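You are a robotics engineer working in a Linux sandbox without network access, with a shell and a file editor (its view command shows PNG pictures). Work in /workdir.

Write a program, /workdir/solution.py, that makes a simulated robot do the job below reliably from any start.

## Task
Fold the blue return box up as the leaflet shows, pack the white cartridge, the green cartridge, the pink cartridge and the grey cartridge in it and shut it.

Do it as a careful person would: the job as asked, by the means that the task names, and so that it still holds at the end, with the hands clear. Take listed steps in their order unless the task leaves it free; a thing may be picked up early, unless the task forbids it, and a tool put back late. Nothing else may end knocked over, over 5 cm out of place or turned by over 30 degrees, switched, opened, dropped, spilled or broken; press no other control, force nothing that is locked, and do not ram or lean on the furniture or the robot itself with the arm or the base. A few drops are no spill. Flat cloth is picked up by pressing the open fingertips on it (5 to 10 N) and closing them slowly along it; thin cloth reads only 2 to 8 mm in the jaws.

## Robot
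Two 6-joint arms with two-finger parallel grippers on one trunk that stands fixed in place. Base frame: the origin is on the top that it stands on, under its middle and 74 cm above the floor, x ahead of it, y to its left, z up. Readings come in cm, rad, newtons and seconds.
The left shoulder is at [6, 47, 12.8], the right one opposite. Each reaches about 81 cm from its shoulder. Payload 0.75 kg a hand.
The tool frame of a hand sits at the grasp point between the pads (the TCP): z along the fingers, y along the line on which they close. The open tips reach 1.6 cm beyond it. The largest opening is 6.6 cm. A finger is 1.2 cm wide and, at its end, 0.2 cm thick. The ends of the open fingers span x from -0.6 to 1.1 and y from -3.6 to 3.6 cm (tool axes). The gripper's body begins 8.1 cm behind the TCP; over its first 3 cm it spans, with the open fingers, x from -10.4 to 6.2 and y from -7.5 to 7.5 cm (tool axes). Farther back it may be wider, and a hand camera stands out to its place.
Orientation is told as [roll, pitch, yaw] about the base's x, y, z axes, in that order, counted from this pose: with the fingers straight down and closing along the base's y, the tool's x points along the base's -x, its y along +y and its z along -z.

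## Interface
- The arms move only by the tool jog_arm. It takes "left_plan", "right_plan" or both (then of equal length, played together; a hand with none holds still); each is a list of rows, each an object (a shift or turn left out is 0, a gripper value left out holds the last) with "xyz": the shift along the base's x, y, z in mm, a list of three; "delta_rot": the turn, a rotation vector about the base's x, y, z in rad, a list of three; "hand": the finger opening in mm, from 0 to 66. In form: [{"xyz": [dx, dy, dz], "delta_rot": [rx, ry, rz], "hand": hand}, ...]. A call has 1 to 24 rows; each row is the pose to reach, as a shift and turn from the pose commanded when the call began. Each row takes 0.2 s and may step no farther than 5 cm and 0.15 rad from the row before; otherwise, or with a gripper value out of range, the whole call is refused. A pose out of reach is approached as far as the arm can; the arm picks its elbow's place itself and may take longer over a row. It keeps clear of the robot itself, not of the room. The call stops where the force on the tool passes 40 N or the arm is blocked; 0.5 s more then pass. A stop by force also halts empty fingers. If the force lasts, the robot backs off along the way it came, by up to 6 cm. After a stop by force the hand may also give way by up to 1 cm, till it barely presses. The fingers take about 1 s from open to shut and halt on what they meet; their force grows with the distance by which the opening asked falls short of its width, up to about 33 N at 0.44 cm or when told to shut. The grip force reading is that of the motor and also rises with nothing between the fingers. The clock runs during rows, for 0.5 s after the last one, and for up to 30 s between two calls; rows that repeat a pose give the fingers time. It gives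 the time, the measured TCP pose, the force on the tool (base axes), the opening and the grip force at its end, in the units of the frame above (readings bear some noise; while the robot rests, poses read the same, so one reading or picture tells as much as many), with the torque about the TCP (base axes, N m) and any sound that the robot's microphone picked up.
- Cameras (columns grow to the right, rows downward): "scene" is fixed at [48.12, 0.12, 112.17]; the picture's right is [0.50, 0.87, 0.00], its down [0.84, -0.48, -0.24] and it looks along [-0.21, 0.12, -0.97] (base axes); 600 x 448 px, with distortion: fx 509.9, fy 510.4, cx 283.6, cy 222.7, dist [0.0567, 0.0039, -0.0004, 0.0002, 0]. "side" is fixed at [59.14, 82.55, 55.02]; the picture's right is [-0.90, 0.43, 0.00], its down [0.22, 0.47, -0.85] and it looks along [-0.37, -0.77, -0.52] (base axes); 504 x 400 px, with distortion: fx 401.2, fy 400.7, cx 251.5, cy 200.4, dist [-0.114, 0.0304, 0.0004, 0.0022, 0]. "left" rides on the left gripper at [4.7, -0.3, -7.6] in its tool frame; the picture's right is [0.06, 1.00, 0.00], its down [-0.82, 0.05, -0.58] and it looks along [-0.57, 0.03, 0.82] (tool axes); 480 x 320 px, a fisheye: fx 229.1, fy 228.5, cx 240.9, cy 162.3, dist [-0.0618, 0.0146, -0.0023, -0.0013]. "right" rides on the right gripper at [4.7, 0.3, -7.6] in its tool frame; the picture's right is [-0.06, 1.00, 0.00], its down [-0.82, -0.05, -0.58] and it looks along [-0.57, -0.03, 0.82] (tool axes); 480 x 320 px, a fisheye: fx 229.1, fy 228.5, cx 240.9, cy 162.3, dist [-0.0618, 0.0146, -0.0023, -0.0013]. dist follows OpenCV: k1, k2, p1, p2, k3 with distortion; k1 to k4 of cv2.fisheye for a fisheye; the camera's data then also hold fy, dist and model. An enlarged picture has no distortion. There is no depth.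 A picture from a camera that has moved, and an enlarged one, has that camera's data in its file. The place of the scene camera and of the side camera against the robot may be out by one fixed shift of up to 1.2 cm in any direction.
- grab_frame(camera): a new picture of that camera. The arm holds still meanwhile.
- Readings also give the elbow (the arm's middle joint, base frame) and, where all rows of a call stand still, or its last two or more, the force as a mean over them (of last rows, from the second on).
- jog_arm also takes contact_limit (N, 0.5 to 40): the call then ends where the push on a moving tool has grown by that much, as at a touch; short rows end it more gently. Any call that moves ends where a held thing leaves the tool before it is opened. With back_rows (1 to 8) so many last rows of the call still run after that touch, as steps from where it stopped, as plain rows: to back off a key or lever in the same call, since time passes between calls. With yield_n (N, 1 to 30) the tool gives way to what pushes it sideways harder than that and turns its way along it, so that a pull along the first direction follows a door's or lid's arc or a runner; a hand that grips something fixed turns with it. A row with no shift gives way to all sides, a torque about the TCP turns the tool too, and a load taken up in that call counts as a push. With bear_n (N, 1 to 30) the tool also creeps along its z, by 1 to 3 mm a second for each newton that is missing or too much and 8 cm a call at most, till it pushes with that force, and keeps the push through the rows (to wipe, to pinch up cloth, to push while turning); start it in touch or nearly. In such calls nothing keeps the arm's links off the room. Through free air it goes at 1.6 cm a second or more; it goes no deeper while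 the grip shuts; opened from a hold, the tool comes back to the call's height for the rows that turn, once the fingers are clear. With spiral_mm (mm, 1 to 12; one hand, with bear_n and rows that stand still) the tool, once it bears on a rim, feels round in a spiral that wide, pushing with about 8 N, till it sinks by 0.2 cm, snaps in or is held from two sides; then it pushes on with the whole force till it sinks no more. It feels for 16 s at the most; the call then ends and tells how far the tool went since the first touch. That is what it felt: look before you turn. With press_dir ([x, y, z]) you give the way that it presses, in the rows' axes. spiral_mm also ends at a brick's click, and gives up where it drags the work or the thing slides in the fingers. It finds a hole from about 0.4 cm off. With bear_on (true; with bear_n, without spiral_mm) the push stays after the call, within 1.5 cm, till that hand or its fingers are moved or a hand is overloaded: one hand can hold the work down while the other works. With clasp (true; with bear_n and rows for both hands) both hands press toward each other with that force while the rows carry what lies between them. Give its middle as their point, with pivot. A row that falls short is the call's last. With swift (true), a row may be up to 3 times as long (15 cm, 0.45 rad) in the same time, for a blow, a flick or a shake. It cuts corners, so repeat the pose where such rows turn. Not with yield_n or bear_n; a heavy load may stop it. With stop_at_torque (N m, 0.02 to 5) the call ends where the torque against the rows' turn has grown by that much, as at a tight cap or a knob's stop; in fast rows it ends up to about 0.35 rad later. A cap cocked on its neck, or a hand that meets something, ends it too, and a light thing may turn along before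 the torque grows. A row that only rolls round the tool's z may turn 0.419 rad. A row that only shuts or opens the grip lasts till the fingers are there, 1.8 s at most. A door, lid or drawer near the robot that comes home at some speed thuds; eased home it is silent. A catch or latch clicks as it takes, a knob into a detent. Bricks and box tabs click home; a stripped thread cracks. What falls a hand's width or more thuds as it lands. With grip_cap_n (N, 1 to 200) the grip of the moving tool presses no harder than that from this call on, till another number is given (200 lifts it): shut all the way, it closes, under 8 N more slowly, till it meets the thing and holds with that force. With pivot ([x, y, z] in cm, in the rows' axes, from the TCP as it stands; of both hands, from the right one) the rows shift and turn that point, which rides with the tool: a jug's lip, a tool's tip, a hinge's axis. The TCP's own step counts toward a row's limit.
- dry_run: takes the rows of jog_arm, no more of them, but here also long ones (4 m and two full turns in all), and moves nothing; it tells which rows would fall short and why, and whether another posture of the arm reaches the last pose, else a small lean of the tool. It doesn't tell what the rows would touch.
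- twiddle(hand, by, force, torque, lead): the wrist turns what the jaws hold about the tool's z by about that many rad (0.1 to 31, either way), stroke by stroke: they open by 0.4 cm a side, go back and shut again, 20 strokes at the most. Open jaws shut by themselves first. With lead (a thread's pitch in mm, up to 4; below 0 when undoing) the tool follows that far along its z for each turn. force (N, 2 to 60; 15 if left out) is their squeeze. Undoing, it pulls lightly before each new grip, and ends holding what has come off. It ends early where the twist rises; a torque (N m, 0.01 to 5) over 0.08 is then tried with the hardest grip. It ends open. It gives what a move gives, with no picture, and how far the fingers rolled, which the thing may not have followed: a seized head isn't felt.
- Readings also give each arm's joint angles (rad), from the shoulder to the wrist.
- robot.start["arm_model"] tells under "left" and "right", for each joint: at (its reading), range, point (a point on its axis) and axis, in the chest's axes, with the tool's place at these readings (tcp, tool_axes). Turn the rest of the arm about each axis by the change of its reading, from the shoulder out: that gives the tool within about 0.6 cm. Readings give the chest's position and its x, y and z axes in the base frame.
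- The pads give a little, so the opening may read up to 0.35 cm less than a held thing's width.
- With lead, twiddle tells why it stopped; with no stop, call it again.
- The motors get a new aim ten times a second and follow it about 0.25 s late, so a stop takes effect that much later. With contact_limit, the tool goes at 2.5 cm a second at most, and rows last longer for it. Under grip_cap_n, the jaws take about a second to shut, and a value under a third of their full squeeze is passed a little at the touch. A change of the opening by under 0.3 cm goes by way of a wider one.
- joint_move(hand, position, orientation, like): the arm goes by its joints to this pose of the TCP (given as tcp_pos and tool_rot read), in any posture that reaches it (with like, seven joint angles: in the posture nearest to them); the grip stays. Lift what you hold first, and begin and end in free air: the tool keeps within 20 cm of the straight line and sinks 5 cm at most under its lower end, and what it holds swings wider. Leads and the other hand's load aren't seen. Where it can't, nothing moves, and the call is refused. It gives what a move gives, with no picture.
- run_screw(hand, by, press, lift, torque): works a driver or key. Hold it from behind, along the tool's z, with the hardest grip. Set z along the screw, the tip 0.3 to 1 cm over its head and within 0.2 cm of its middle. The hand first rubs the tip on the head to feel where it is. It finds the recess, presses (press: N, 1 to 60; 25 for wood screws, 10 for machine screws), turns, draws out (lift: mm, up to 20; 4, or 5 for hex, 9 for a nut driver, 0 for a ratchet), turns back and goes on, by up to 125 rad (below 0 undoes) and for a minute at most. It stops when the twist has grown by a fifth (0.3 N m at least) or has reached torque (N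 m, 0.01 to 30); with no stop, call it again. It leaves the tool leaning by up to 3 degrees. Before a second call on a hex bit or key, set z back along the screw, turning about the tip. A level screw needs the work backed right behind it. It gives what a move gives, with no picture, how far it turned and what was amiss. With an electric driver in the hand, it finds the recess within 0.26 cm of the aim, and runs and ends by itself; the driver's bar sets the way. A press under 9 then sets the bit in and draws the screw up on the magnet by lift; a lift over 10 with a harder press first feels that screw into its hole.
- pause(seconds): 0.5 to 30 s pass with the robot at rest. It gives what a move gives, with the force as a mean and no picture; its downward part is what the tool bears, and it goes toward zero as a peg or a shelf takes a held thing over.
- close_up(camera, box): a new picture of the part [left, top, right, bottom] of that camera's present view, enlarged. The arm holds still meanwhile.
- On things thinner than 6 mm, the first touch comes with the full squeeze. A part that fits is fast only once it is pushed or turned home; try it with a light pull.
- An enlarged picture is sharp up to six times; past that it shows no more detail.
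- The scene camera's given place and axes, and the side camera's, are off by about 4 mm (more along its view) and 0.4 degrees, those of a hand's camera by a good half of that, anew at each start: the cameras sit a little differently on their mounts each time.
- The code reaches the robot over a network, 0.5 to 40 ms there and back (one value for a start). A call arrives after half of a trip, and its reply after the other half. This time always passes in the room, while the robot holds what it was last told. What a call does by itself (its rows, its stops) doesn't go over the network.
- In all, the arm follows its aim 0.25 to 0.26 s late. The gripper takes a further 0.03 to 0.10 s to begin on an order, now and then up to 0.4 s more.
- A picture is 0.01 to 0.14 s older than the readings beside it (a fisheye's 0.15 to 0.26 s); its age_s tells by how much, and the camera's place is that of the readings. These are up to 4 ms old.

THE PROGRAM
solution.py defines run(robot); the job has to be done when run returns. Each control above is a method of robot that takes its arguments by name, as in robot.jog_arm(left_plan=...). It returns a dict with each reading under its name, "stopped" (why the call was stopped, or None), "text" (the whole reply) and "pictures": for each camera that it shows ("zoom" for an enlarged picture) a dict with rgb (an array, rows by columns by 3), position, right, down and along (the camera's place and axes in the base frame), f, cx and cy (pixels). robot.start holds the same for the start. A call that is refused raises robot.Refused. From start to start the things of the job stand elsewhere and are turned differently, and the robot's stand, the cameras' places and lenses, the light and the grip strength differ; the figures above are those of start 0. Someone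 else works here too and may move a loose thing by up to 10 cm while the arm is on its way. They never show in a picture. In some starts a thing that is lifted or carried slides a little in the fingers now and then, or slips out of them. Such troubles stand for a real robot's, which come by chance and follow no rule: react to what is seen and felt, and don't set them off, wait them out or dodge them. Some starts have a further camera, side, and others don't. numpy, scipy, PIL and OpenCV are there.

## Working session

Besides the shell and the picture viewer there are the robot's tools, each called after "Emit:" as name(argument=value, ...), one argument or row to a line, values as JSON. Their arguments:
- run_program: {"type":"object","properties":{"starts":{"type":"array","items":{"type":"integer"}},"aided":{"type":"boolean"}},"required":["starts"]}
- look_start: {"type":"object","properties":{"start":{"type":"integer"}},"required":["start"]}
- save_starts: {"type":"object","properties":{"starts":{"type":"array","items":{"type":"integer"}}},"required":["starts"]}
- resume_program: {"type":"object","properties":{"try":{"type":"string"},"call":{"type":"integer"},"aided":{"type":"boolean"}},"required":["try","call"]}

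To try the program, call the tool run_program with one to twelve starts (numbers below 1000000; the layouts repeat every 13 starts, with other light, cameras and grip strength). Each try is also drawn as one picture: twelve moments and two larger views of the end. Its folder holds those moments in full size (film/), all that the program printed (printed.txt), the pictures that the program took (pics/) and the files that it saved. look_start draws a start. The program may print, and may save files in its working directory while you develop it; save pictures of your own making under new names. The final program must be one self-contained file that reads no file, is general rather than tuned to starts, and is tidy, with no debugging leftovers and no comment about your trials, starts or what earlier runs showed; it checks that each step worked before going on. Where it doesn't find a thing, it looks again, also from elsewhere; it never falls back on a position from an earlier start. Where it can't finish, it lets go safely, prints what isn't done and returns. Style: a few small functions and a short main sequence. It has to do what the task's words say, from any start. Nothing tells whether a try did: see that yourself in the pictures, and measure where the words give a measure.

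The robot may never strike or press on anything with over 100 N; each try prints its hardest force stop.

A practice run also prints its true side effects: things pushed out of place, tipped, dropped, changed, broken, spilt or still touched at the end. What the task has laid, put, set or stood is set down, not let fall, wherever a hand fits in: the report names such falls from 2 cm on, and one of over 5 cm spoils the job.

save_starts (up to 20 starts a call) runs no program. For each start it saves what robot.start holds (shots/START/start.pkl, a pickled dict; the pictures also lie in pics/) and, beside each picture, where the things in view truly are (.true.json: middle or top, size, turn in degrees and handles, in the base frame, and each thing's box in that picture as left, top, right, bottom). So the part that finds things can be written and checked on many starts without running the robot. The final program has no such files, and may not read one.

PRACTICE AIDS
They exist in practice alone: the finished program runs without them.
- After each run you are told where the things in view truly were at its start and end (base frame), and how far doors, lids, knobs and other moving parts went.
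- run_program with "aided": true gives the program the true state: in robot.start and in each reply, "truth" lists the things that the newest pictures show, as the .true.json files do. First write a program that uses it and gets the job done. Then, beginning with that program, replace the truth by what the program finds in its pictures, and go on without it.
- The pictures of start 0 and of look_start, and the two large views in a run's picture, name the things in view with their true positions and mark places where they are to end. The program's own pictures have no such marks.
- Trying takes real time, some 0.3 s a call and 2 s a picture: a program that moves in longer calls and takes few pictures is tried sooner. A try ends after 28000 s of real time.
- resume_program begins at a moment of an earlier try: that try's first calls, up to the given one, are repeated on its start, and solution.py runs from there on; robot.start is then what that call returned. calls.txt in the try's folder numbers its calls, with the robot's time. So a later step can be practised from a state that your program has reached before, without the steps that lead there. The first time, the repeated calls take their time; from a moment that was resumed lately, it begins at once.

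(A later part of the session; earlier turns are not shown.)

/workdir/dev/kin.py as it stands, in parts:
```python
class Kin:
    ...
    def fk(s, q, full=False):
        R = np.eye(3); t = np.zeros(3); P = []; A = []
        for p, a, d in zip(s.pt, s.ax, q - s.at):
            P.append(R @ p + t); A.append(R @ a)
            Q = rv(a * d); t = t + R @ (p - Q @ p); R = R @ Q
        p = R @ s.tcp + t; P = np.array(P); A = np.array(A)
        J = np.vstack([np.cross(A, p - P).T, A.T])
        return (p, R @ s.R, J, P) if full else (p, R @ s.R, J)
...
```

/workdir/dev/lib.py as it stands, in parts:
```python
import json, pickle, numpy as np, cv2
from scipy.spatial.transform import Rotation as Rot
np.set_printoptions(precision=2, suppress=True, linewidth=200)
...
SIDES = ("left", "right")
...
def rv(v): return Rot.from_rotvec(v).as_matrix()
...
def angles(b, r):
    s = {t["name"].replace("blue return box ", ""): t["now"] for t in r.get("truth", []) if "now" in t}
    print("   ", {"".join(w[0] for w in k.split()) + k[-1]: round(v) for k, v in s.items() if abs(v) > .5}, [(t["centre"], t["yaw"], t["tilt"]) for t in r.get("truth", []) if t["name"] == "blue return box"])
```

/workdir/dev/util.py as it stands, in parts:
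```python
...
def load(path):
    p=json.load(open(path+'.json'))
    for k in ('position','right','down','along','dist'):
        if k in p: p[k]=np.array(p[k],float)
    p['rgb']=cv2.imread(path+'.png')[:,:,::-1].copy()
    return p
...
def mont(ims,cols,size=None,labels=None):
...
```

Emit:
run_program(
  starts=[2],
  aided=true,
)

```text
start 2: the program ran to its end; ended at 105 s after 81 calls; force stops 0; side effects: none; picture: runs/012_start2/film.png
truly, at the start (base frame, cm): blue return box middle [22.8, -6.9, 0.2], turned 80.0 degrees; white cartridge middle [34.0, 44.6, 1.5], turned -175.0 degrees; blue return box inside top [22.4, -6.8, 0.3], turned 80.0 degrees; green cartridge middle [34.2, 37.9, 1.5], turned 179.0 degrees; pink cartridge middle [34.5, 31.2, 1.5], turned -175.0 degrees; grey cartridge middle [34.7, 24.5, 1.5], turned 179.0 degrees; blue return box left front ear middle [30.1, -21.8, 0.2], turned to -0.0 degrees (shut 90.0, open 0.0); small filter tray middle [34.4, 34.6, 0.6], turned -178.0 degrees; blue return box left inner wall middle [19.3, -27.5, 0.2], turned to 0.0 degrees (shut 90.0, open 0.0); blue return box left wall top middle [19.9, -24.1, 0.2], turned to 0.0 degrees (shut 90.0, open 0.0); blue return box right inner wall middle [26.2, 13.7, 0.2], turned to 0.0 degrees (shut 90.0, open 0.0); blue return box left outer wall middle [20.4, -20.7, 0.2], turned to 0.0 degrees (shut 90.0, open 0.0); blue return box right wall top middle [25.7, 10.4, 0.2], turned to 0.0 degrees (shut 90.0, open 0.0); blue return box right outer wall middle [25.1, 6.9, 0.2], turned to 0.0 degrees (shut 90.0, open 0.0); blue return box right back ear middle [15.5, 8.0, 0.2], turned to 0.0 degrees (shut 90.0, open 0.0); blue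 return box right front ear middle [34.5, 4.8, 0.2], turned to -0.0 degrees (shut 90.0, open 0.0)
truly, at the end (base frame, cm): blue return box middle [22.8, -6.9, 0.2], turned 80.0 degrees; white cartridge middle [34.0, 44.6, 1.5], turned -175.0 degrees; blue return box inside top [22.4, -6.8, 0.3], turned 80.0 degrees; green cartridge middle [34.2, 37.9, 1.5], turned 179.0 degrees; pink cartridge middle [34.5, 31.2, 1.5], turned -175.0 degrees; grey cartridge middle [34.7, 24.5, 1.5], turned 179.0 degrees; blue return box right front ear middle [34.5, 4.8, 0.2], turned to -0.0 degrees (shut 90.0, open 0.0); blue return box left outer wall middle [20.4, -20.7, 0.2], turned to 0.0 degrees (shut 90.0, open 0.0); blue return box right inner wall middle [26.2, 13.7, 0.2], turned to 0.0 degrees (shut 90.0, open 0.0); blue return box left wall top middle [19.9, -24.1, 0.2], turned to 0.0 degrees (shut 90.0, open 0.0); blue return box left front ear middle [30.1, -21.8, 0.2], turned to -0.0 degrees (shut 90.0, open 0.0); blue return box right wall top middle [25.7, 10.4, 0.2], turned to 0.0 degrees (shut 90.0, open 0.0); blue return box front wall middle [32.4, -8.5, 0.2], turned to 0.0 degrees (shut 90.0, open 0.0); blue return box left back ear middle [11.0, -18.6, 0.2], turned to 0.0 degrees (shut 90.0, open 0.0); blue return box left inner wall middle [19.3, -27.5, 0.2], turned to 0.0 degrees (shut 90.0, open 0.0); blue return box right outer wall middle [25.1, 6.9, 0.2], turned to 0.0 degrees (shut 90.0, open 0.0)
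truly, parts that move: blue return box left front ear turns from 90 (shut) to 0 (open) degrees: -0 at the start, -0 to -0 on the way, -0 at the end; blue return box left inner wall turns from 90 (shut) to 0 (open) degrees: 0 at the start, 0 to 0 on the way, 0 at the end; blue return box left wall top turns from 90 (shut) to 0 (open) degrees: 0 at the start, 0 to 0 on the way, 0 at the end; blue return box right inner wall turns from 90 (shut) to 0 (open) degrees: 0 at the start, 0 to 0 on the way, 0 at the end; blue return box left outer wall turns from 90 (shut) to 0 (open) degrees: 0 at the start, 0 to 0 on the way, 0 at the end; blue return box right wall top turns from 90 (shut) to 0 (open) degrees: 0 at the start, 0 to 0 on the way, 0 at the end; blue return box right outer wall turns from 90 (shut) to 0 (open) degrees: 0 at the start, 0 to 0 on the way, 0 at the end; blue return box right back ear turns from 90 (shut) to 0 (open) degrees: 0 at the start, 0 to 0 on the way, 0 at the end
```

```bash
cd /workdir; d=$(ls -d runs/*|tail -1); python3 - <<EOF
import pickle,numpy as np
np.set_printoptions(precision=2,suppress=True,linewidth=200)
o=pickle.load(open('$d/arm.pkl','rb'))
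for h,i,q0,qs,qm,P,T,st,F in o:
    if h=='right' and i<36: print(i,qm.round(1),'moved',((qm-q0)*1000).astype(int),'err',((qm-qs[-1])*1000).astype(int),P[0]-T[0])
EOF
```

```text
0 [ 0.6 -0.2  2.1  0.7  0.6 -2.1] moved [  636   -83   412   682  -878 -2094] err [-12  -5   3   7  27  -7] [-0.24 -0.38 -0.04]
1 [ 0.7 -0.2  2.1  0.6  0.6 -2. ] moved [101   1   0 -71 -49 132] err [-14   1   5  22  26 -25] [-0.21 -0.36 -0.37]
2 [ 0.8 -0.2  2.1  0.6  0.6 -1.9] moved [ 18   1  -1 -19  -6  32] err [-14  11   1  25  23 -28] [-0.08 -0.25 -0.62]
3 [ 0.7  0.1  1.9  0.5  0.7 -1.4] moved [ -43  221 -210 -101  153  501] err [ -3  -5  10  14   6 -15] [-0.3  -0.19 -0.07]
4 [ 0.7  0.1  2.   0.5  0.7 -1.4] moved [ 18   3  20  13 -37  -4] err [-11  -6  -4  21  14 -24] [ 0.1  -0.12  0.45]
5 [ 0.7  0.1  2.   0.5  0.7 -1.4] moved [-12   3   0   5   5 -16] err [ -5  -5   5  21   7 -21] [-0.17 -0.09  0.14]
6 [ 1.   0.   1.9  0.   0.9 -1.3] moved [ 280  -47  -72 -476  167  184] err [-13  27   4  28   9 -24] [ 0.02 -0.29 -1.39]
7 [ 1.  -0.   1.9  0.   0.9 -1.3] moved [-21 -35  -1   9  30 -33] err [ -3  25   0  20   9 -18] [-0.17  0.02 -1.14]
8 [ 1.  -0.   1.9  0.   0.9 -1.3] moved [ 8 -7 -5 -4 18 12] err [-12  28   2  26  10 -28] [ 0.01 -0.18 -1.38]
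9 [ 0.6  0.2  1.6  0.5  1.1 -0.7] moved [-413  215 -298  483  205  563] err [ 1 -8 17  0 -5 -2] [-0.33 -0.16 -0.2 ]
10 [ 0.5  0.2  1.5  0.5  1.2 -0.8] moved [-79  29 -87   6  88 -31] err [ 1 -6 16  3 -5  5] [-0.31 -0.04 -0.19]
11 [ 0.5  0.3  1.4  0.5  1.2 -0.7] moved [  0  25 -57  -2  23  14] err [-7 -3 14 11 -4 -6] [-0.03 -0.24 -0.19]
12 [ 0.5  0.1  1.8  0.5  1.  -0.6] moved [  26 -156  420   -9 -233  144] err [-6 23 -5  6  8 -5] [ 0.14 -0.07 -0.79]
13 [ 0.6  0.1  2.   0.5  0.9 -0.6] moved [  70  -15  123   24 -127    1] err [-9 20 -2  3  8 -8] [ 0.12 -0.25 -0.74]
14 [ 0.6  0.1  2.   0.5  0.8 -0.6] moved [ 21   0  22   7 -29   3] err [ -8  16   0   4   7 -10] [ 0.08 -0.23 -0.65]
15 [ 0.6  0.3  1.6  0.6  1.1 -1.2] moved [ -22  247 -419  101  282 -602] err [-2 -6 16  7  2  0] [-0.36 -0.23 -0.16]
16 [ 0.6  0.3  1.5  0.6  1.1 -1.1] moved [ 34  15 -51  -9   6  51] err [-8 -4 13 10  3 -5] [-0.07 -0.38 -0.12]
17 [ 0.6  0.4  1.5  0.6  1.1 -1.1] moved [  6  19 -12  -1  -2   2] err [-8 -2 10  7 11 -4] [-0.14 -0.43 -0.18]
18 [ 1.1 -0.1  2.1  0.1  0.7 -0.2] moved [ 442 -470  602 -500 -369  905] err [ -8  13   2  15  -2 -17] [ 0.11 -0.07 -0.54]
19 [ 1.1 -0.2  2.2  0.1  0.7 -0.1] moved [ 74 -54  70 -47 -24 100] err [-7 11  1  6 -1 -8] [ 0.14 -0.09 -0.44]
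20 [ 1.2 -0.2  2.2  0.1  0.7 -0.1] moved [  4 -17   0  -6  16  10] err [-6 14  0  6 -2 -8] [ 0.17  0.   -0.47]
21 [ 0.5 -0.   2.   0.8  0.7 -1.1] moved [-641  129 -162  729  -60 -961] err [ 2 -8 17 10 -3 -5] [-0.42 -0.06 -0.16]
22 [ 0.5  0.   2.   0.9  0.6 -1.1] moved [ 10  73 -15  48 -45 -49] err [ -5  -9  18  13   3 -10] [-0.34 -0.34 -0.16]
23 [ 0.5  0.   2.   0.9  0.6 -1.1] moved [ -8   2  -2   7   1 -16] err [  0  -4  13  15  -3 -13] [-0.23 -0.08 -0.16]
24 [ 0.5  0.3  1.5  0.7  1.3 -1.9] moved [ -55  308 -464 -158  627 -726] err [-9  2  6 13 11  1] [-0.11 -0.24 -0.12]
25 [ 0.5  0.3  1.6  0.7  1.3 -1.9] moved [ 29 -49  56   0  -3  20] err [ -7  39 -16  11  20  -2] [ 0.25  0.05 -1.08]
26 [ 0.5  0.3  1.6  0.7  1.3 -1.9] moved [-8 -2  7  0 -1 -7] err [ -1  35 -11  13  14   3] [ 0.06  0.23 -1.06]
27 [ 1.  -0.1  1.9  0.3  0.8 -1.2] moved [ 549 -387  332 -430 -420  669] err [-18  26  -9  34  18 -35] [ 0.28  0.03 -0.77]
28 [ 1.  -0.1  1.9  0.3  0.9 -1.2] moved [  9 -15 -23 -20  42  32] err [-16  27   7  31   8 -31] [ 0.14 -0.12 -1.35]
29 [ 1.  -0.1  1.9  0.3  0.9 -1.2] moved [ -6  -1 -28   2  25  -2] err [-11  24   4  31  10 -26] [-0.04 -0.01 -1.16]
30 [ 0.7 -0.1  2.1  0.4  0.7 -1.4] moved [-372   46  204  102 -237 -209] err [ -7  -9  -4  27  15 -25] [-0.09  0.05  0.53]
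31 [ 0.7  0.   2.1  0.4  0.6 -1.3] moved [ 57  71   6  -1 -94  37] err [-13 -11  -3  33  16 -36] [ 0.07 -0.12  0.56]
32 [ 0.7  0.   2.1  0.4  0.6 -1.3] moved [ 14  13   2  -3 -16  12] err [-13  -8  -3  36  16 -39] [ 0.07 -0.09  0.47]
33 [ 0.5  0.   2.1  0.8  0.7 -0.8] moved [-224    2  -17  482  178  526] err [ 1  7  6  1 -2 -4] [-0.15 -0.05 -0.5 ]
34 [ 0.5  0.1  2.   0.8  0.8 -0.8] moved [ -36   35 -112  -43   69   42] err [  2 -10  18   6  -7  -4] [-0.42 -0.09 -0.12]
35 [ 0.5  0.1  1.9  0.8  0.8 -0.8] moved [-12   2 -14  -6  18   1] err [ 1 -7 16  7 -4 -6] [-0.36 -0.08 -0.17]
```

```bash
cd /workdir; cat > dev/id2.py <<'EOF'
exec(open('/workdir/dev/lib.py').read()); exec(open('/workdir/dev/kin.py').read())
np.set_printoptions(precision=2, suppress=True, linewidth=200)
o=pickle.load(open('/workdir/runs/012_start2/arm.pkl','rb')); S=pickle.load(open('/workdir/shots/2/start.pkl','rb'))
K={h:Kin(S['arm_model'][h],np.array([0,0,12.8])) for h in SIDES}
for hh in SIDES:
  rows=[]
  for h,i,q0,qs,qm,P,T,st,F in o:
    if h!=hh: continue
    p,R,J,Pj=K[h].fk(qm,True); A=J[3:].T
    com=p-10*R[:,2]
    g=np.array([np.cross(A[j],com-Pj[j])[2] for j in range(6)])/10   # height gained per rad
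    gx=np.array([np.cross(A[j],R[:,0])[2] for j in range(6)])
    prev=qs[max(0,len(qs)-4)] if len(qs)>3 else q0
    rows.append((qm-qs[-1],qm-q0,qs[-1]-prev,g,gx,qm,J,P[0]-T[0]))
  E,M,D,G,GX,Q,J,EP=[np.array(x) for x in zip(*rows)]
  pred=np.zeros_like(E)
  for j in range(6):
    s=np.clip(np.where(np.abs(M[:,j])>.1,D[:,j]*10,M[:,j])/.006,-1,1)
    X=np.c_[s,G[:,j],s*np.abs(G[:,j]),GX[:,j]*(j>2),np.ones(len(s)),Q[:,j]]
    c=np.linalg.lstsq(X,E[:,j]*1000,rcond=1e-6)[0]; pred[:,j]=X@c/1000
    print(hh,j,c,'rms',np.std(E[:,j])*1000//.1/10,'->',np.std(E[:,j]-pred[:,j])*1000//.1/10)
  res=np.einsum('nij,nj->ni',J[:,:3],E-pred); print('cart',np.sqrt((EP**2).mean(0)),'->',np.sqrt((res**2).mean(0)),np.abs(res).max(0))
EOF
python3 dev/id2.py
```

```text
left 0 [-3.55 -0.    0.    0.   -1.69 -6.92] rms 4.5 -> 3.0
left 1 [-3.25 13.79 -3.92 -0.   60.55 53.18] rms 16.1 -> 8.3
left 2 [ -1.28 -11.21  -1.88  -0.   -12.37  -8.65] rms 11.0 -> 8.2
left 3 [ -3.56 -57.6    1.68  -1.66  21.65  21.03] rms 8.9 -> 5.9
left 4 [ -4.71 -21.44   4.24 -29.35   9.39   7.78] rms 11.6 -> 4.4
left 5 [   -4.14 39416.32   860.93    46.98   -21.37   -15.37] rms 10.2 -> 6.4
cart [0.27 0.23 0.69] -> [0.22 0.1  0.35] [0.48 0.25 1.26]
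right 0 [-4.02  0.    0.    0.   -2.12 -6.84] rms 5.8 -> 3.7
right 1 [ 8.14 -3.81 -6.72 -0.   -4.63 17.08] rms 15.2 -> 6.5
right 2 [-15.22   3.13   1.93   0.    12.95  -0.71] rms 9.6 -> 5.3
right 3 [ -1.26 -41.06  -1.62 -20.74  11.41   8.29] rms 10.1 -> 5.9
right 4 [ -3.91 -19.31  -0.74 -22.51   1.18  10.39] rms 9.4 -> 4.3
right 5 [   -5.67 87815.33 22986.01     0.18   -25.22    -7.61] rms 12.1 -> 7.5
cart [0.21 0.18 0.71] -> [0.18 0.1  0.26] [0.44 0.23 1.24]
```

```bash
cd /workdir
cat > dev/model.py <<'EOF'
CARD = 0.3
def box_panels():
    """name -> (parent, point on the crease, direction away from the crease, outline), all in the flat blank."""
    notch = [(1.1, -13.03), (.78, -12.25), (0, -11.93), (-.78, -12.25), (-1.1, -13.03)]
    def mirrored(half): return half + [(-u, v) for u, v in reversed(half)]
    panels = {
        "base": (None, (0, 0), (1, 0), mirrored([(10.8, -6.65), (10.8, 6.65)])),
        "front": ("base", (0, -6.65), (0, -1), [(-10.6, -13.03), (-10.6, -6.65), (10.6, -6.65), (10.6, -13.03)] + notch),
        "back": ("base", (0, 6.65), (0, 1), mirrored([(10.6, 6.65), (10.6, 13.03)])),
        "lid": ("back", (0, 13.03), (0, 1), mirrored([(9.85, 13.03), (9.85, 26.05)])),
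        "tuck": ("lid", (0, 26.0), (0, 1), mirrored([(9.45, 26.), (9.4, 30.), (8.85, 31.25), (7.5, 31.8)]))}
    ear = [(10.47, 7.), (16.45, 7.), (16.83, 7.35), (16.83, 11.2), (14.37, 12.56), (10.47, 12.84)]
    wing = [(9.73, 13.27), (10.7, 13.4), (11.6, 13.8), (12.95, 15.), (14.15, 16.8), (15.2, 18.8), (15.2, 23.5), (9.73, 25.4)]
    for s, k in ((1, "+"), (-1, "-")):
        for name, parent, u, outline in (
                ("outer", "base", 10.8, [(10.8, -6.83), (17.2, -6.83), (17.2, 6.83), (10.8, 6.83)]),
                ("top", "outer" + k, 17.13, [(17.13, -6.4), (17.77, -6.4), (17.77, 6.4), (17.13, 6.4)]),
                ("inner", "top" + k, 17.77, [(17.77, -6.4), (24.05, -6.1), (24.05, 6.1), (17.77, 6.4)]),
                ("back ear", "back", 10.47, ear),
                ("front ear", "front", 10.47, [(u, -v) for u, v in ear]),
                ("wing", "lid", 9.73, wing)):
            panels[name + k] = (parent, (s * u, 0), (s, 0), [(s * a, b) for a, b in outline])
    return panels
PANELS = box_panels()
def panel_frames(angles):
    """name -> (R, t) that takes a point of the flat blank to its place in the box's frame (angles in degrees)."""
    out = {"base": (np.eye(3), np.zeros(3))}
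    for name, (parent, at, away, _) in PANELS.items():
        if parent:
            R, t = out[parent]; c = np.array([*at, CARD / 2])
            Q = rv(np.cross([*away, 0], Z) * np.radians(angles.get(name, 0)))
            out[name] = (R @ Q, t + R @ (c - Q @ c))
    return out
def project(pic, X):
    d = np.asarray(X, float) - pic["position"]
    x, y, z = d @ pic["right"], d @ pic["down"], d @ pic["along"]
    if pic.get("model") == "fisheye":
        r = np.hypot(x, y) + 1e-9; t = np.arctan2(r, z); k = pic["dist"]
        t = t * (1 + k[0] * t**2 + k[1] * t**4 + k[2] * t**6 + k[3] * t**8)
        a, b = x / r * t, y / r * t
    else:
        z = np.maximum(z, 1e-3); a, b = x / z, y / z
        if "dist" in pic:
            k1, k2, p1, p2, k3 = pic["dist"]; r2 = a * a + b * b; s = 1 + r2 * (k1 + r2 * (k2 + r2 * k3))
            a, b = a * s + 2 * p1 * a * b + p2 * (r2 + 2 * a * a), b * s + p1 * (r2 + 2 * b * b) + 2 * p2 * a * b
    return np.stack([pic["f"] * a + pic["cx"], pic.get("fy", pic["f"]) * b + pic["cy"]], -1)
def sample(img, uv):
    uv = np.asarray(uv, np.float32); flat = uv.reshape(-1, uv.shape[-2], 2) if uv.ndim > 2 else uv[None]
    out = cv2.remap(img, flat[..., 0], flat[..., 1], cv2.INTER_LINEAR)
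    return out.reshape(uv.shape[:-1] + img.shape[2:])
def blueness(rgb):
    rgb = rgb.astype(np.float32)
    return (rgb[..., 2] - rgb[..., 0]) / (rgb[..., 2] + rgb[..., 0] + 12)
def place(pose):
    x, y, a = pose
    return rv(Z * a), np.array([x, y, 0.])
def outline_points(names, spacing=.5):
    """Points on the free edges of the flat blank's panels and their outward normals."""
    polys = {n: np.array(p[3], np.float32) for n, p in PANELS.items()}
    P, N = [], []
    for n in names:
        poly = polys[n]; sign = np.sign(cv2.contourArea(poly, True))
        for a, b in zip(poly, np.roll(poly, -1, 0)):
            L = np.linalg.norm(b - a); out = sign * np.array([b[1] - a[1], a[0] - b[0]]) / L
            for t in (np.arange(max(1, int(L / spacing))) + .5) / max(1, int(L / spacing)):
                p = a + t * (b - a)
                if all(cv2.pointPolygonTest(o, tuple(map(float, p + .6 * out)), False) < 0 for o in polys.values()):
                    P.append([*p, CARD]); N.append([*out, 0])
    return np.array(P), np.array(N)
def find_edges(pic, X, N, reach):
    """Where the blue ends on the table, searched across the projected points: pixels, normals, which were found."""
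    uv = project(pic, X); t = project(pic, X + .05 * np.cross(Z, N)) - uv
    n = np.stack([t[:, 1], -t[:, 0]], 1); n /= np.linalg.norm(n, axis=1, keepdims=True) + 1e-9
    n *= np.sign(((project(pic, X + .05 * N) - uv) * n).sum(1))[:, None]
    s = np.arange(-reach - 3, reach + 3.01, .5)
    line = sample(pic["rgb"].astype(np.float32), uv[:, None] + s[None, :, None] * n[:, None])
    blue = blueness(line); diff = line[..., 2] - line[..., 0]; bright = line[..., 0]
    step = (blue[:, :-12] > .22) & (blue[:, 12:] < .1) & (bright[:, 12:] > bright[:, :-12] + 10)
    drop = (diff[:, 4:-8] - diff[:, 8:-4]) * step * (1 - .3 * np.abs(s[6:-6]) / reach)
    k = drop.argmax(1); i = np.arange(len(k)); found = drop[i, k] > 8
    w = np.maximum(drop - .5 * drop[i, k][:, None], 0) * (np.abs(np.arange(drop.shape[1]) - k[:, None]) < 5)
    at = (w * s[6:-6]).sum(1) / (w.sum(1) + 1e-9)
    return uv + at[:, None] * n, n, found
def fit_outline(pics, world, x0, P, N, reaches, prior=None):
    """Adjusts x so that the outline, placed by world(x) -> (R, t), lies on the blue's edge."""
    x = np.array(x0, float); share = 0
    for reach in reaches:
        R, t = world(x); seen = [find_edges(p, P @ R.T + t, N @ R.T, reach) for p in pics]
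        def res(y):
            R, t = world(y)
            r = [((project(p, P[ok] @ R.T + t) - e[ok]) * n[ok]).sum(1) for p, (e, n, ok) in zip(pics, seen)]
            return np.concatenate(r + ([] if prior is None else [(y - x0) / prior]))
        if sum(ok.sum() for _, _, ok in seen) < 12: return x, 0
        sol = least_squares(res, x, loss="cauchy", f_scale=max(.7, reach / 6), max_nfev=15); x = sol.x
        share = (np.abs(sol.fun) < 1.2).sum()
    return x, share
def find_blank(pic):
    """The flat blank's (x, y, yaw) from a picture of the whole table."""
    cell = .5; xs = np.arange(-30, 75, cell); ys = np.arange(-60, 60, cell)
    grid = np.stack([*np.meshgrid(xs, ys, indexing="ij"), np.full((len(xs), len(ys)), CARD)], -1)
    rgb = sample(pic["rgb"], project(pic, grid)); blue = blueness(rgb)
    top = np.where(blue > .25, 1, np.where(rgb[..., 0] > 90, -1, -.1)).astype(np.float32)
    best = (-1e9,)
    for yaw in np.radians(np.arange(0, 360, 4)):
        mask = np.zeros((141, 141), np.float32)
        for *_, poly in PANELS.values():
            cv2.fillPoly(mask, [np.round((np.array(poly) @ rv(Z * yaw)[:2, :2].T / cell + 70)[:, ::-1]).astype(np.int32)], 1)
        score = cv2.matchTemplate(top, 2 * mask - cv2.dilate(mask, np.ones((9, 9))), cv2.TM_CCORR)
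        i, j = np.unravel_index(score.argmax(), score.shape)
        best = max(best, (score[i, j] / mask.sum(), xs[i + 70], ys[j + 70], yaw))
    return fit_outline([pic], place, best[1:], *outline_points(PANELS), (8, 4, 3)) + (best[0],)
EOF
sed -i 's/^from scipy.spatial.transform import Rotation as Rot/from scipy.spatial.transform import Rotation as Rot\nfrom scipy.optimize import least_squares/' dev/lib.py
cat > dev/t1.py <<'EOF'
from util import load, mont
for f in ('lib','kin','model'): exec(open(f'/workdir/dev/{f}.py').read())
import time,glob
for i in range(13):
    S=pickle.load(open(f'/workdir/shots/{i}/start.pkl','rb')); t=[t for t in json.load(open(f'/workdir/shots/{i}/pics/000_scene.true.json'))['things'] if t['name']=='blue return box'][0]
    t0=time.time(); x,n,sc=find_blank(S['pictures']['scene'])
    print(i,x[:2]-t['centre'][:2],round(np.degrees(x[2])-t['yaw'],2),n,round(sc,2),round(time.time()-t0,2))
    if i==2: pose=np.array([*t['centre'][:2],x[2]])
P,N=outline_points(PANELS); R0b,t0b=place(pose); ims=[]
for f in sorted(glob.glob('/workdir/runs/012_start2/pics/*_[lr]*.png'))[2:]:
    p=load(f[:-4]); Rc=np.c_[p['right'],p['down'],p['along']]
    tcp=p['position']+ (p['along']*.82*0+0)
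    # tool frame from camera
    side=f.split('_')[-1][:-4]; sg=1 if side=='left' else -1
    Ct=np.c_[[.06*sg,1,0],[-.82,.05*sg,-.58],[-.57,.03*sg,.82]]; Rt=Rc@np.linalg.inv(Ct); tcp=p['position']-Rt@np.array([4.7,-.3*sg,-7.6])
    def world(x):
        Q=rv(x[3:]).T; return Q@R0b, Q@(t0b-tcp-x[:3])+tcp
    x,n=fit_outline([p],world,np.zeros(6),P,N,(30,20,10,5,3),prior=np.array([.5,.5,.5,.1,.1,.1]))
    print(f[-13:],tcp,'shift',x[:3],'rot',np.degrees(x[3:]),'tool-frame',np.degrees(Rt.T@x[3:]),Rt.T@x[:3],n)
    im=p['rgb'][:,:,::-1].copy()
    for xx,c in ((np.zeros(6),(0,0,255)),(x,(0,255,0))):
        R,t=world(xx)
        for u in project(p,P@R.T+t): cv2.circle(im,tuple(np.round(u).astype(int)),1,c,-1)
    ims.append(im)
cv2.imwrite('/workdir/view/a.png',mont(ims[:8],4,400))
EOF
cd dev; python3 t1.py
```

```text
0 [-0.96  0.58] 0.01 277 1.12 0.27
1 [-1.2   0.04] 0.69 331 1.04 0.26
2 [-0.67 -0.25] 0.62 341 1.09 0.27
3 [-0.54 -0.09] -0.27 270 1.07 0.26
4 [-0.56 -0.48] -0.3 329 1.1 0.26
5 [-0.22  0.82] 0.38 329 1.04 0.27
6 [-0.67  0.47] -0.06 327 1.06 0.28
7 [-0.13 -0.06] -0.38 333 1.16 0.27
8 [-0.03  0.28] -0.11 327 1.07 0.26
9 [-1.09  0.19] 0.57 324 1.09 0.26
10 [-0.55 -1.06] 0.34 286 0.85 0.26
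11 [ 0.73 -0.04] -0.26 345 1.14 0.26
12 [-0.8  -0.55] -0.03 315 0.76 0.25
/004_left.png [34.54 12.34 12.16] shift [0.4  0.38 0.29] rot [-0.41  0.2   4.32] tool-frame [-2.94  0.47 -3.12] [ 0.24  0.13 -0.56] 262
005_right.png [ 33.87 -17.32  16.23] shift [ 0.56 -0.28  1.17] rot [ 0.83 -1.91  1.21] tool-frame [ 1.41 -0.45 -1.9 ] [ 0.18 -0.95 -0.9 ] 184
/014_left.png [23.84 18.1  17.63] shift [-0.07  0.2   0.54] rot [-0.61  0.01  4.03] tool-frame [-1.28 -2.57 -2.87] [-0.05 -0.26 -0.51] 224
015_right.png [ 28.73 -10.85  14.09] shift [0.1  0.23 1.01] rot [ 1.54 -0.05  2.87] tool-frame [ 0.62 -2.12 -2.38] [-0.25 -0.56 -0.83] 163
/024_left.png [25.02 19.94 18.28] shift [-0.4   0.21  0.46] rot [-2.42 -0.03  2.41] tool-frame [-0.27 -2.28 -2.52] [ 0.09 -0.28 -0.57] 209
025_right.png [ 38.2  -19.26  13.17] shift [ 0.5  -0.11  0.83] rot [ 2.44 -1.96  2.28] tool-frame [-1.1  -2.28 -2.9 ] [-0.55 -0.19 -0.77] 140
/033_left.png [30.01 19.05 11.54] shift [-0.06  0.18  0.63] rot [-1.91  0.14  4.1 ] tool-frame [-2.08 -0.17 -3.98] [-0.08  0.11 -0.64] 240
034_right.png [ 22.35 -13.07  11.95] shift [-0.05  0.07  1.09] rot [ 1.7  -0.32  2.31] tool-frame [-1.16 -1.63 -2.05] [-0.47  0.1  -0.98] 131
/043_left.png [32.36 10.23 19.65] shift [-0.08  0.07  0.47] rot [-2.75 -0.33  3.38] tool-frame [-1.99 -1.98 -3.32] [-0.05 -0.05 -0.47] 274
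044_right.png [ 41.45 -15.65  14.33] shift [ 0.74 -0.11  1.05] rot [ 3.31 -2.46  1.07] tool-frame [ 2.43 -1.84 -2.97] [-0.24 -0.72 -1.04] 194
/053_left.png [25.93 19.62 17.84] shift [0.08 0.51 0.45] rot [-1.47  0.27  4.03] tool-frame [-2.6  -1.19 -3.17] [ 0.1   0.04 -0.67] 251
054_right.png [ 35.02 -18.96  12.95] shift [ 0.4  -0.12  1.05] rot [ 1.33 -1.65  2.29] tool-frame [ 0.92 -1.73 -2.41] [-0.19 -0.69 -0.86] 144
/063_left.png [33.29 10.4  14.91] shift [0.03 0.32 0.47] rot [-0.63  0.16  4.48] tool-frame [-1.85 -2.03 -3.58] [ 0.06 -0.14 -0.55] 220
064_right.png [ 30.64 -15.45  12.27] shift [ 0.5  -0.43  0.92] rot [ 1.28 -1.3   1.31] tool-frame [-0.62 -1.62 -1.41] [-0.54 -0.54 -0.82] 149
/072_left.png [37.85 15.26 12.25] shift [-0.01  0.03  0.44] rot [-2.43  0.21  3.9 ] tool-frame [-1.26 -2.12 -3.85] [-0.05  0.   -0.44] 223
073_right.png [ 36.03 -16.16  16.71] shift [ 0.31 -0.05  0.91] rot [ 4.41 -1.56  2.94] tool-frame [-0.04 -3.19 -4.47] [-0.29  0.01 -0.91] 202
/082_left.png [38.96 18.03 14.18] shift [0.22 0.63 0.46] rot [-0.7   0.24  4.34] tool-frame [-2.73 -0.14 -3.41] [ 0.23  0.13 -0.76] 241
083_right.png [ 38.75 -17.14  16.49] shift [ 0.6  -0.15  1.14] rot [ 1.13 -1.84  1.77] tool-frame [ 1.03 -1.3  -2.23] [-0.16 -0.99 -0.81] 127
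/092_left.png [35.47 15.62 17.7 ] shift [-0.24  0.37  0.65] rot [-1.92 -0.5   3.41] tool-frame [-1.38 -2.51 -2.7 ] [ 0.07 -0.23 -0.75] 171
093_right.png [ 27.02 -16.63  16.96] shift [ 0.92 -0.19  0.95] rot [ 2.94 -3.1   1.41] tool-frame [ 0.56 -2.59 -3.61] [-0.72 -0.58 -0.96] 173
```

View /workdir/view/a.png

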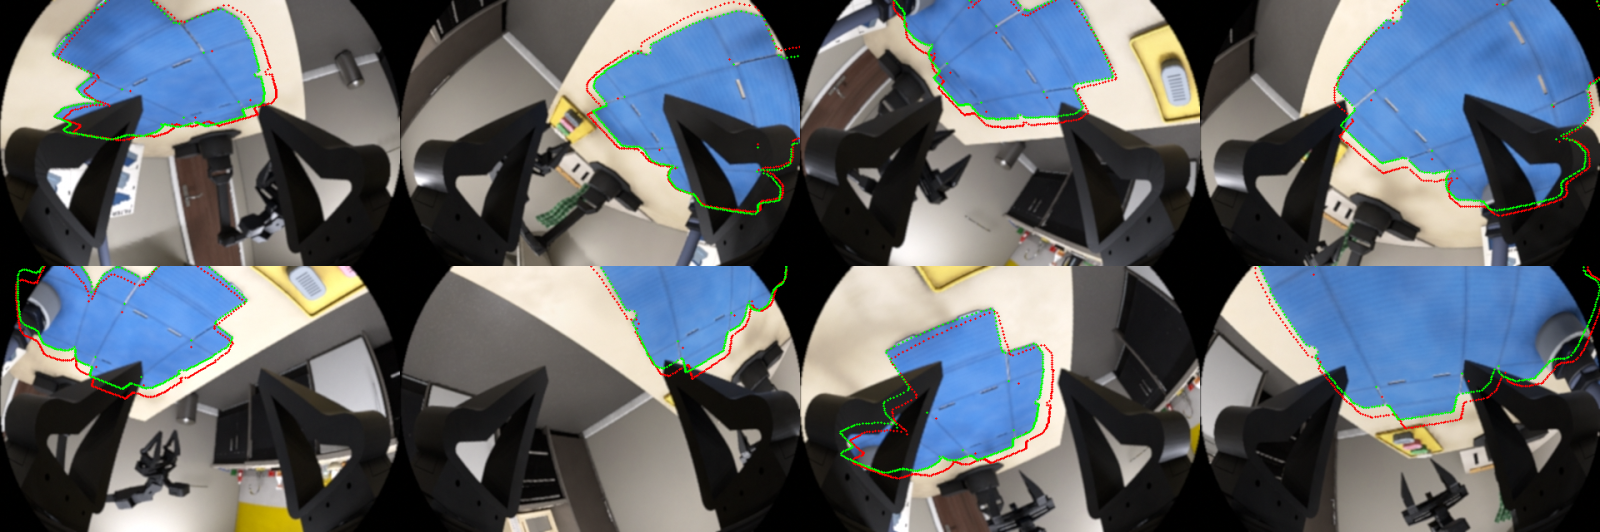

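```bash
cd /workdir; ls; ls dev runs; cat dev/lib.py
```

```text
__pycache__
dev
pics
runs
shots
solution.py
start0
view
dev:
e1.py
e2.py
e3.py
e4.py
e5.py
e6.py
e7.py
e8.py
e9.py
id1.py
id2.py
kin.py
lib.py
m.py
mk.sh
model.py
rect.py
t1.py
top.py
util.py

runs:
002_start4
003_start4
004_start1
005_start1
006_start1
007_start1
008_start1
009_start1
010_start1
011_start1
012_start2
import json, pickle, numpy as np, cv2
from scipy.spatial.transform import Rotation as Rot
from scipy.optimize import least_squares
np.set_printoptions(precision=2, suppress=True, linewidth=200)
R0 = np.diag([-1., 1., -1.])
SIDES = ("left", "right")
Z = np.array([0, 0, 1.])
def unit(v):
    v = np.asarray(v, float); return v / np.linalg.norm(v)
def rv(v): return Rot.from_rotvec(v).as_matrix()
def logR(R): return Rot.from_matrix(R).as_rotvec()
def frame(z, y):
    z = unit(z); y = unit(np.asarray(y, float) - z * (z @ y)); return np.column_stack([np.cross(y, z), y, z])
class Bot:
    def __init__(s, robot):
        s.r = robot; s.last = robot.start; s.n = 0; s.log = []
        s.truth = {}; s.note(robot.start)
        s.cmd = {h: s.pose(h) for h in SIDES}
        s.cams = dict(robot.start.get("pictures") or {})
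        if "scene" not in s.cams: s.cams.update(s.call("grab_frame", camera="scene")["pictures"])
    def note(s, r):
        for t in r.get("truth") or []: s.truth[t["name"].replace("blue return ", "")] = t
        if "left_tcp_pos" in r: s.last = r
        return r
    def call(s, name, **kw):
        s.n += 1
        r = getattr(s.r, name)(**kw)
        s.log.append((s.n, name, kw, {k: v for k, v in r.items() if k != "pictures"}))
        return s.note(r)
    def save(s): pickle.dump(s.log, open("log.pkl", "wb"))
    def pose(s, h):
        return np.array(s.last[h + "_tcp_pos"]), Rot.from_euler("xyz", s.last[h + "_tool_rot"]).as_matrix() @ R0
    def rows(s, paths, **kw):
        n = len(next(iter(paths.values())))
        for i in range(0, n, 24):
            args = {}
            for h, path in paths.items():
                p0, Q0 = s.cmd[h]
                args[h + "_plan"] = [dict(xyz=((p - p0) * 10).tolist(), delta_rot=logR(Q @ Q0.T).tolist(), **({} if g is None else {"hand": g * 10.})) for p, Q, g in path[i:i + 24]]
            r = s.call("jog_arm", **args, **kw)
            for h, path in paths.items(): s.cmd[h] = path[i:i + 24][-1][:2]
            if r["stopped"]:
                print("STOP", s.n, r["stopped"])
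                for h in paths: s.cmd[h] = s.pose(h)
                break
        return r
    def seg(s, a, b, g, step=3., turn=.13, n=None):
        w = logR(b[1] @ a[1].T)
        n = n or max(1, int(np.ceil(max(np.linalg.norm(b[0] - a[0]) / step, np.linalg.norm(w) / turn))))
        return [(a[0] + (b[0] - a[0]) * k / n, rv(w * k / n) @ a[1], g) for k in range(1, n + 1)]
    def go(s, h, p, R=None, g=None, step=3., n=None, **kw):
        R = s.cmd[h][1] if R is None else R
        return s.rows({h: s.seg(s.cmd[h], (np.array(p, float), R), g, step, n=n)}, **kw)
    def show(s, h, tag=""):
        p, R = s.pose(h); c, C = s.cmd[h]
        print(s.n, tag, h, "p", p, "err", p - c, "rot", np.degrees(logR(R @ C.T)), "F", s.last[h + "_ft_force"], "gap", s.last[h + "_finger_gap"], "t", s.last["t"])
    def zoom(s, cam, X, half):
        if cam not in s.cams: s.cams.update(s.call("grab_frame", camera=cam)["pictures"])
        p = s.cams[cam]
        d = np.array(X) - p["position"]; z = d @ p["along"]
        u, v = p["f"] * (d @ p["right"]) / z + p["cx"], p["f"] * (d @ p["down"]) / z + p["cy"]
        k = p["f"] * half / z
        return s.call("close_up", camera=cam, box=[int(u - k), int(v - k * .75), int(u + k), int(v + k * .75)])
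def tipped(tip, R, off=(0, 0, 1.6)):
    return np.array(tip, float) - R @ np.array(off, float)
def boxframe(b):
    t = b.truth["box"]; c = np.array(t["centre"]); c[2] = 0; a = np.radians(t["yaw"])
    U = np.array([np.cos(a), np.sin(a), 0]); V = np.cross(Z, U)
    return (lambda u, v, z: c + u * U + v * V + z * Z), U, V
def angles(b, r):
    s = {t["name"].replace("blue return box ", ""): t["now"] for t in r.get("truth", []) if "now" in t}
    print("   ", {"".join(w[0] for w in k.split()) + k[-1]: round(v) for k, v in s.items() if abs(v) > .5}, [(t["centre"], t["yaw"], t["tilt"]) for t in r.get("truth", []) if t["name"] == "blue return box"])
```

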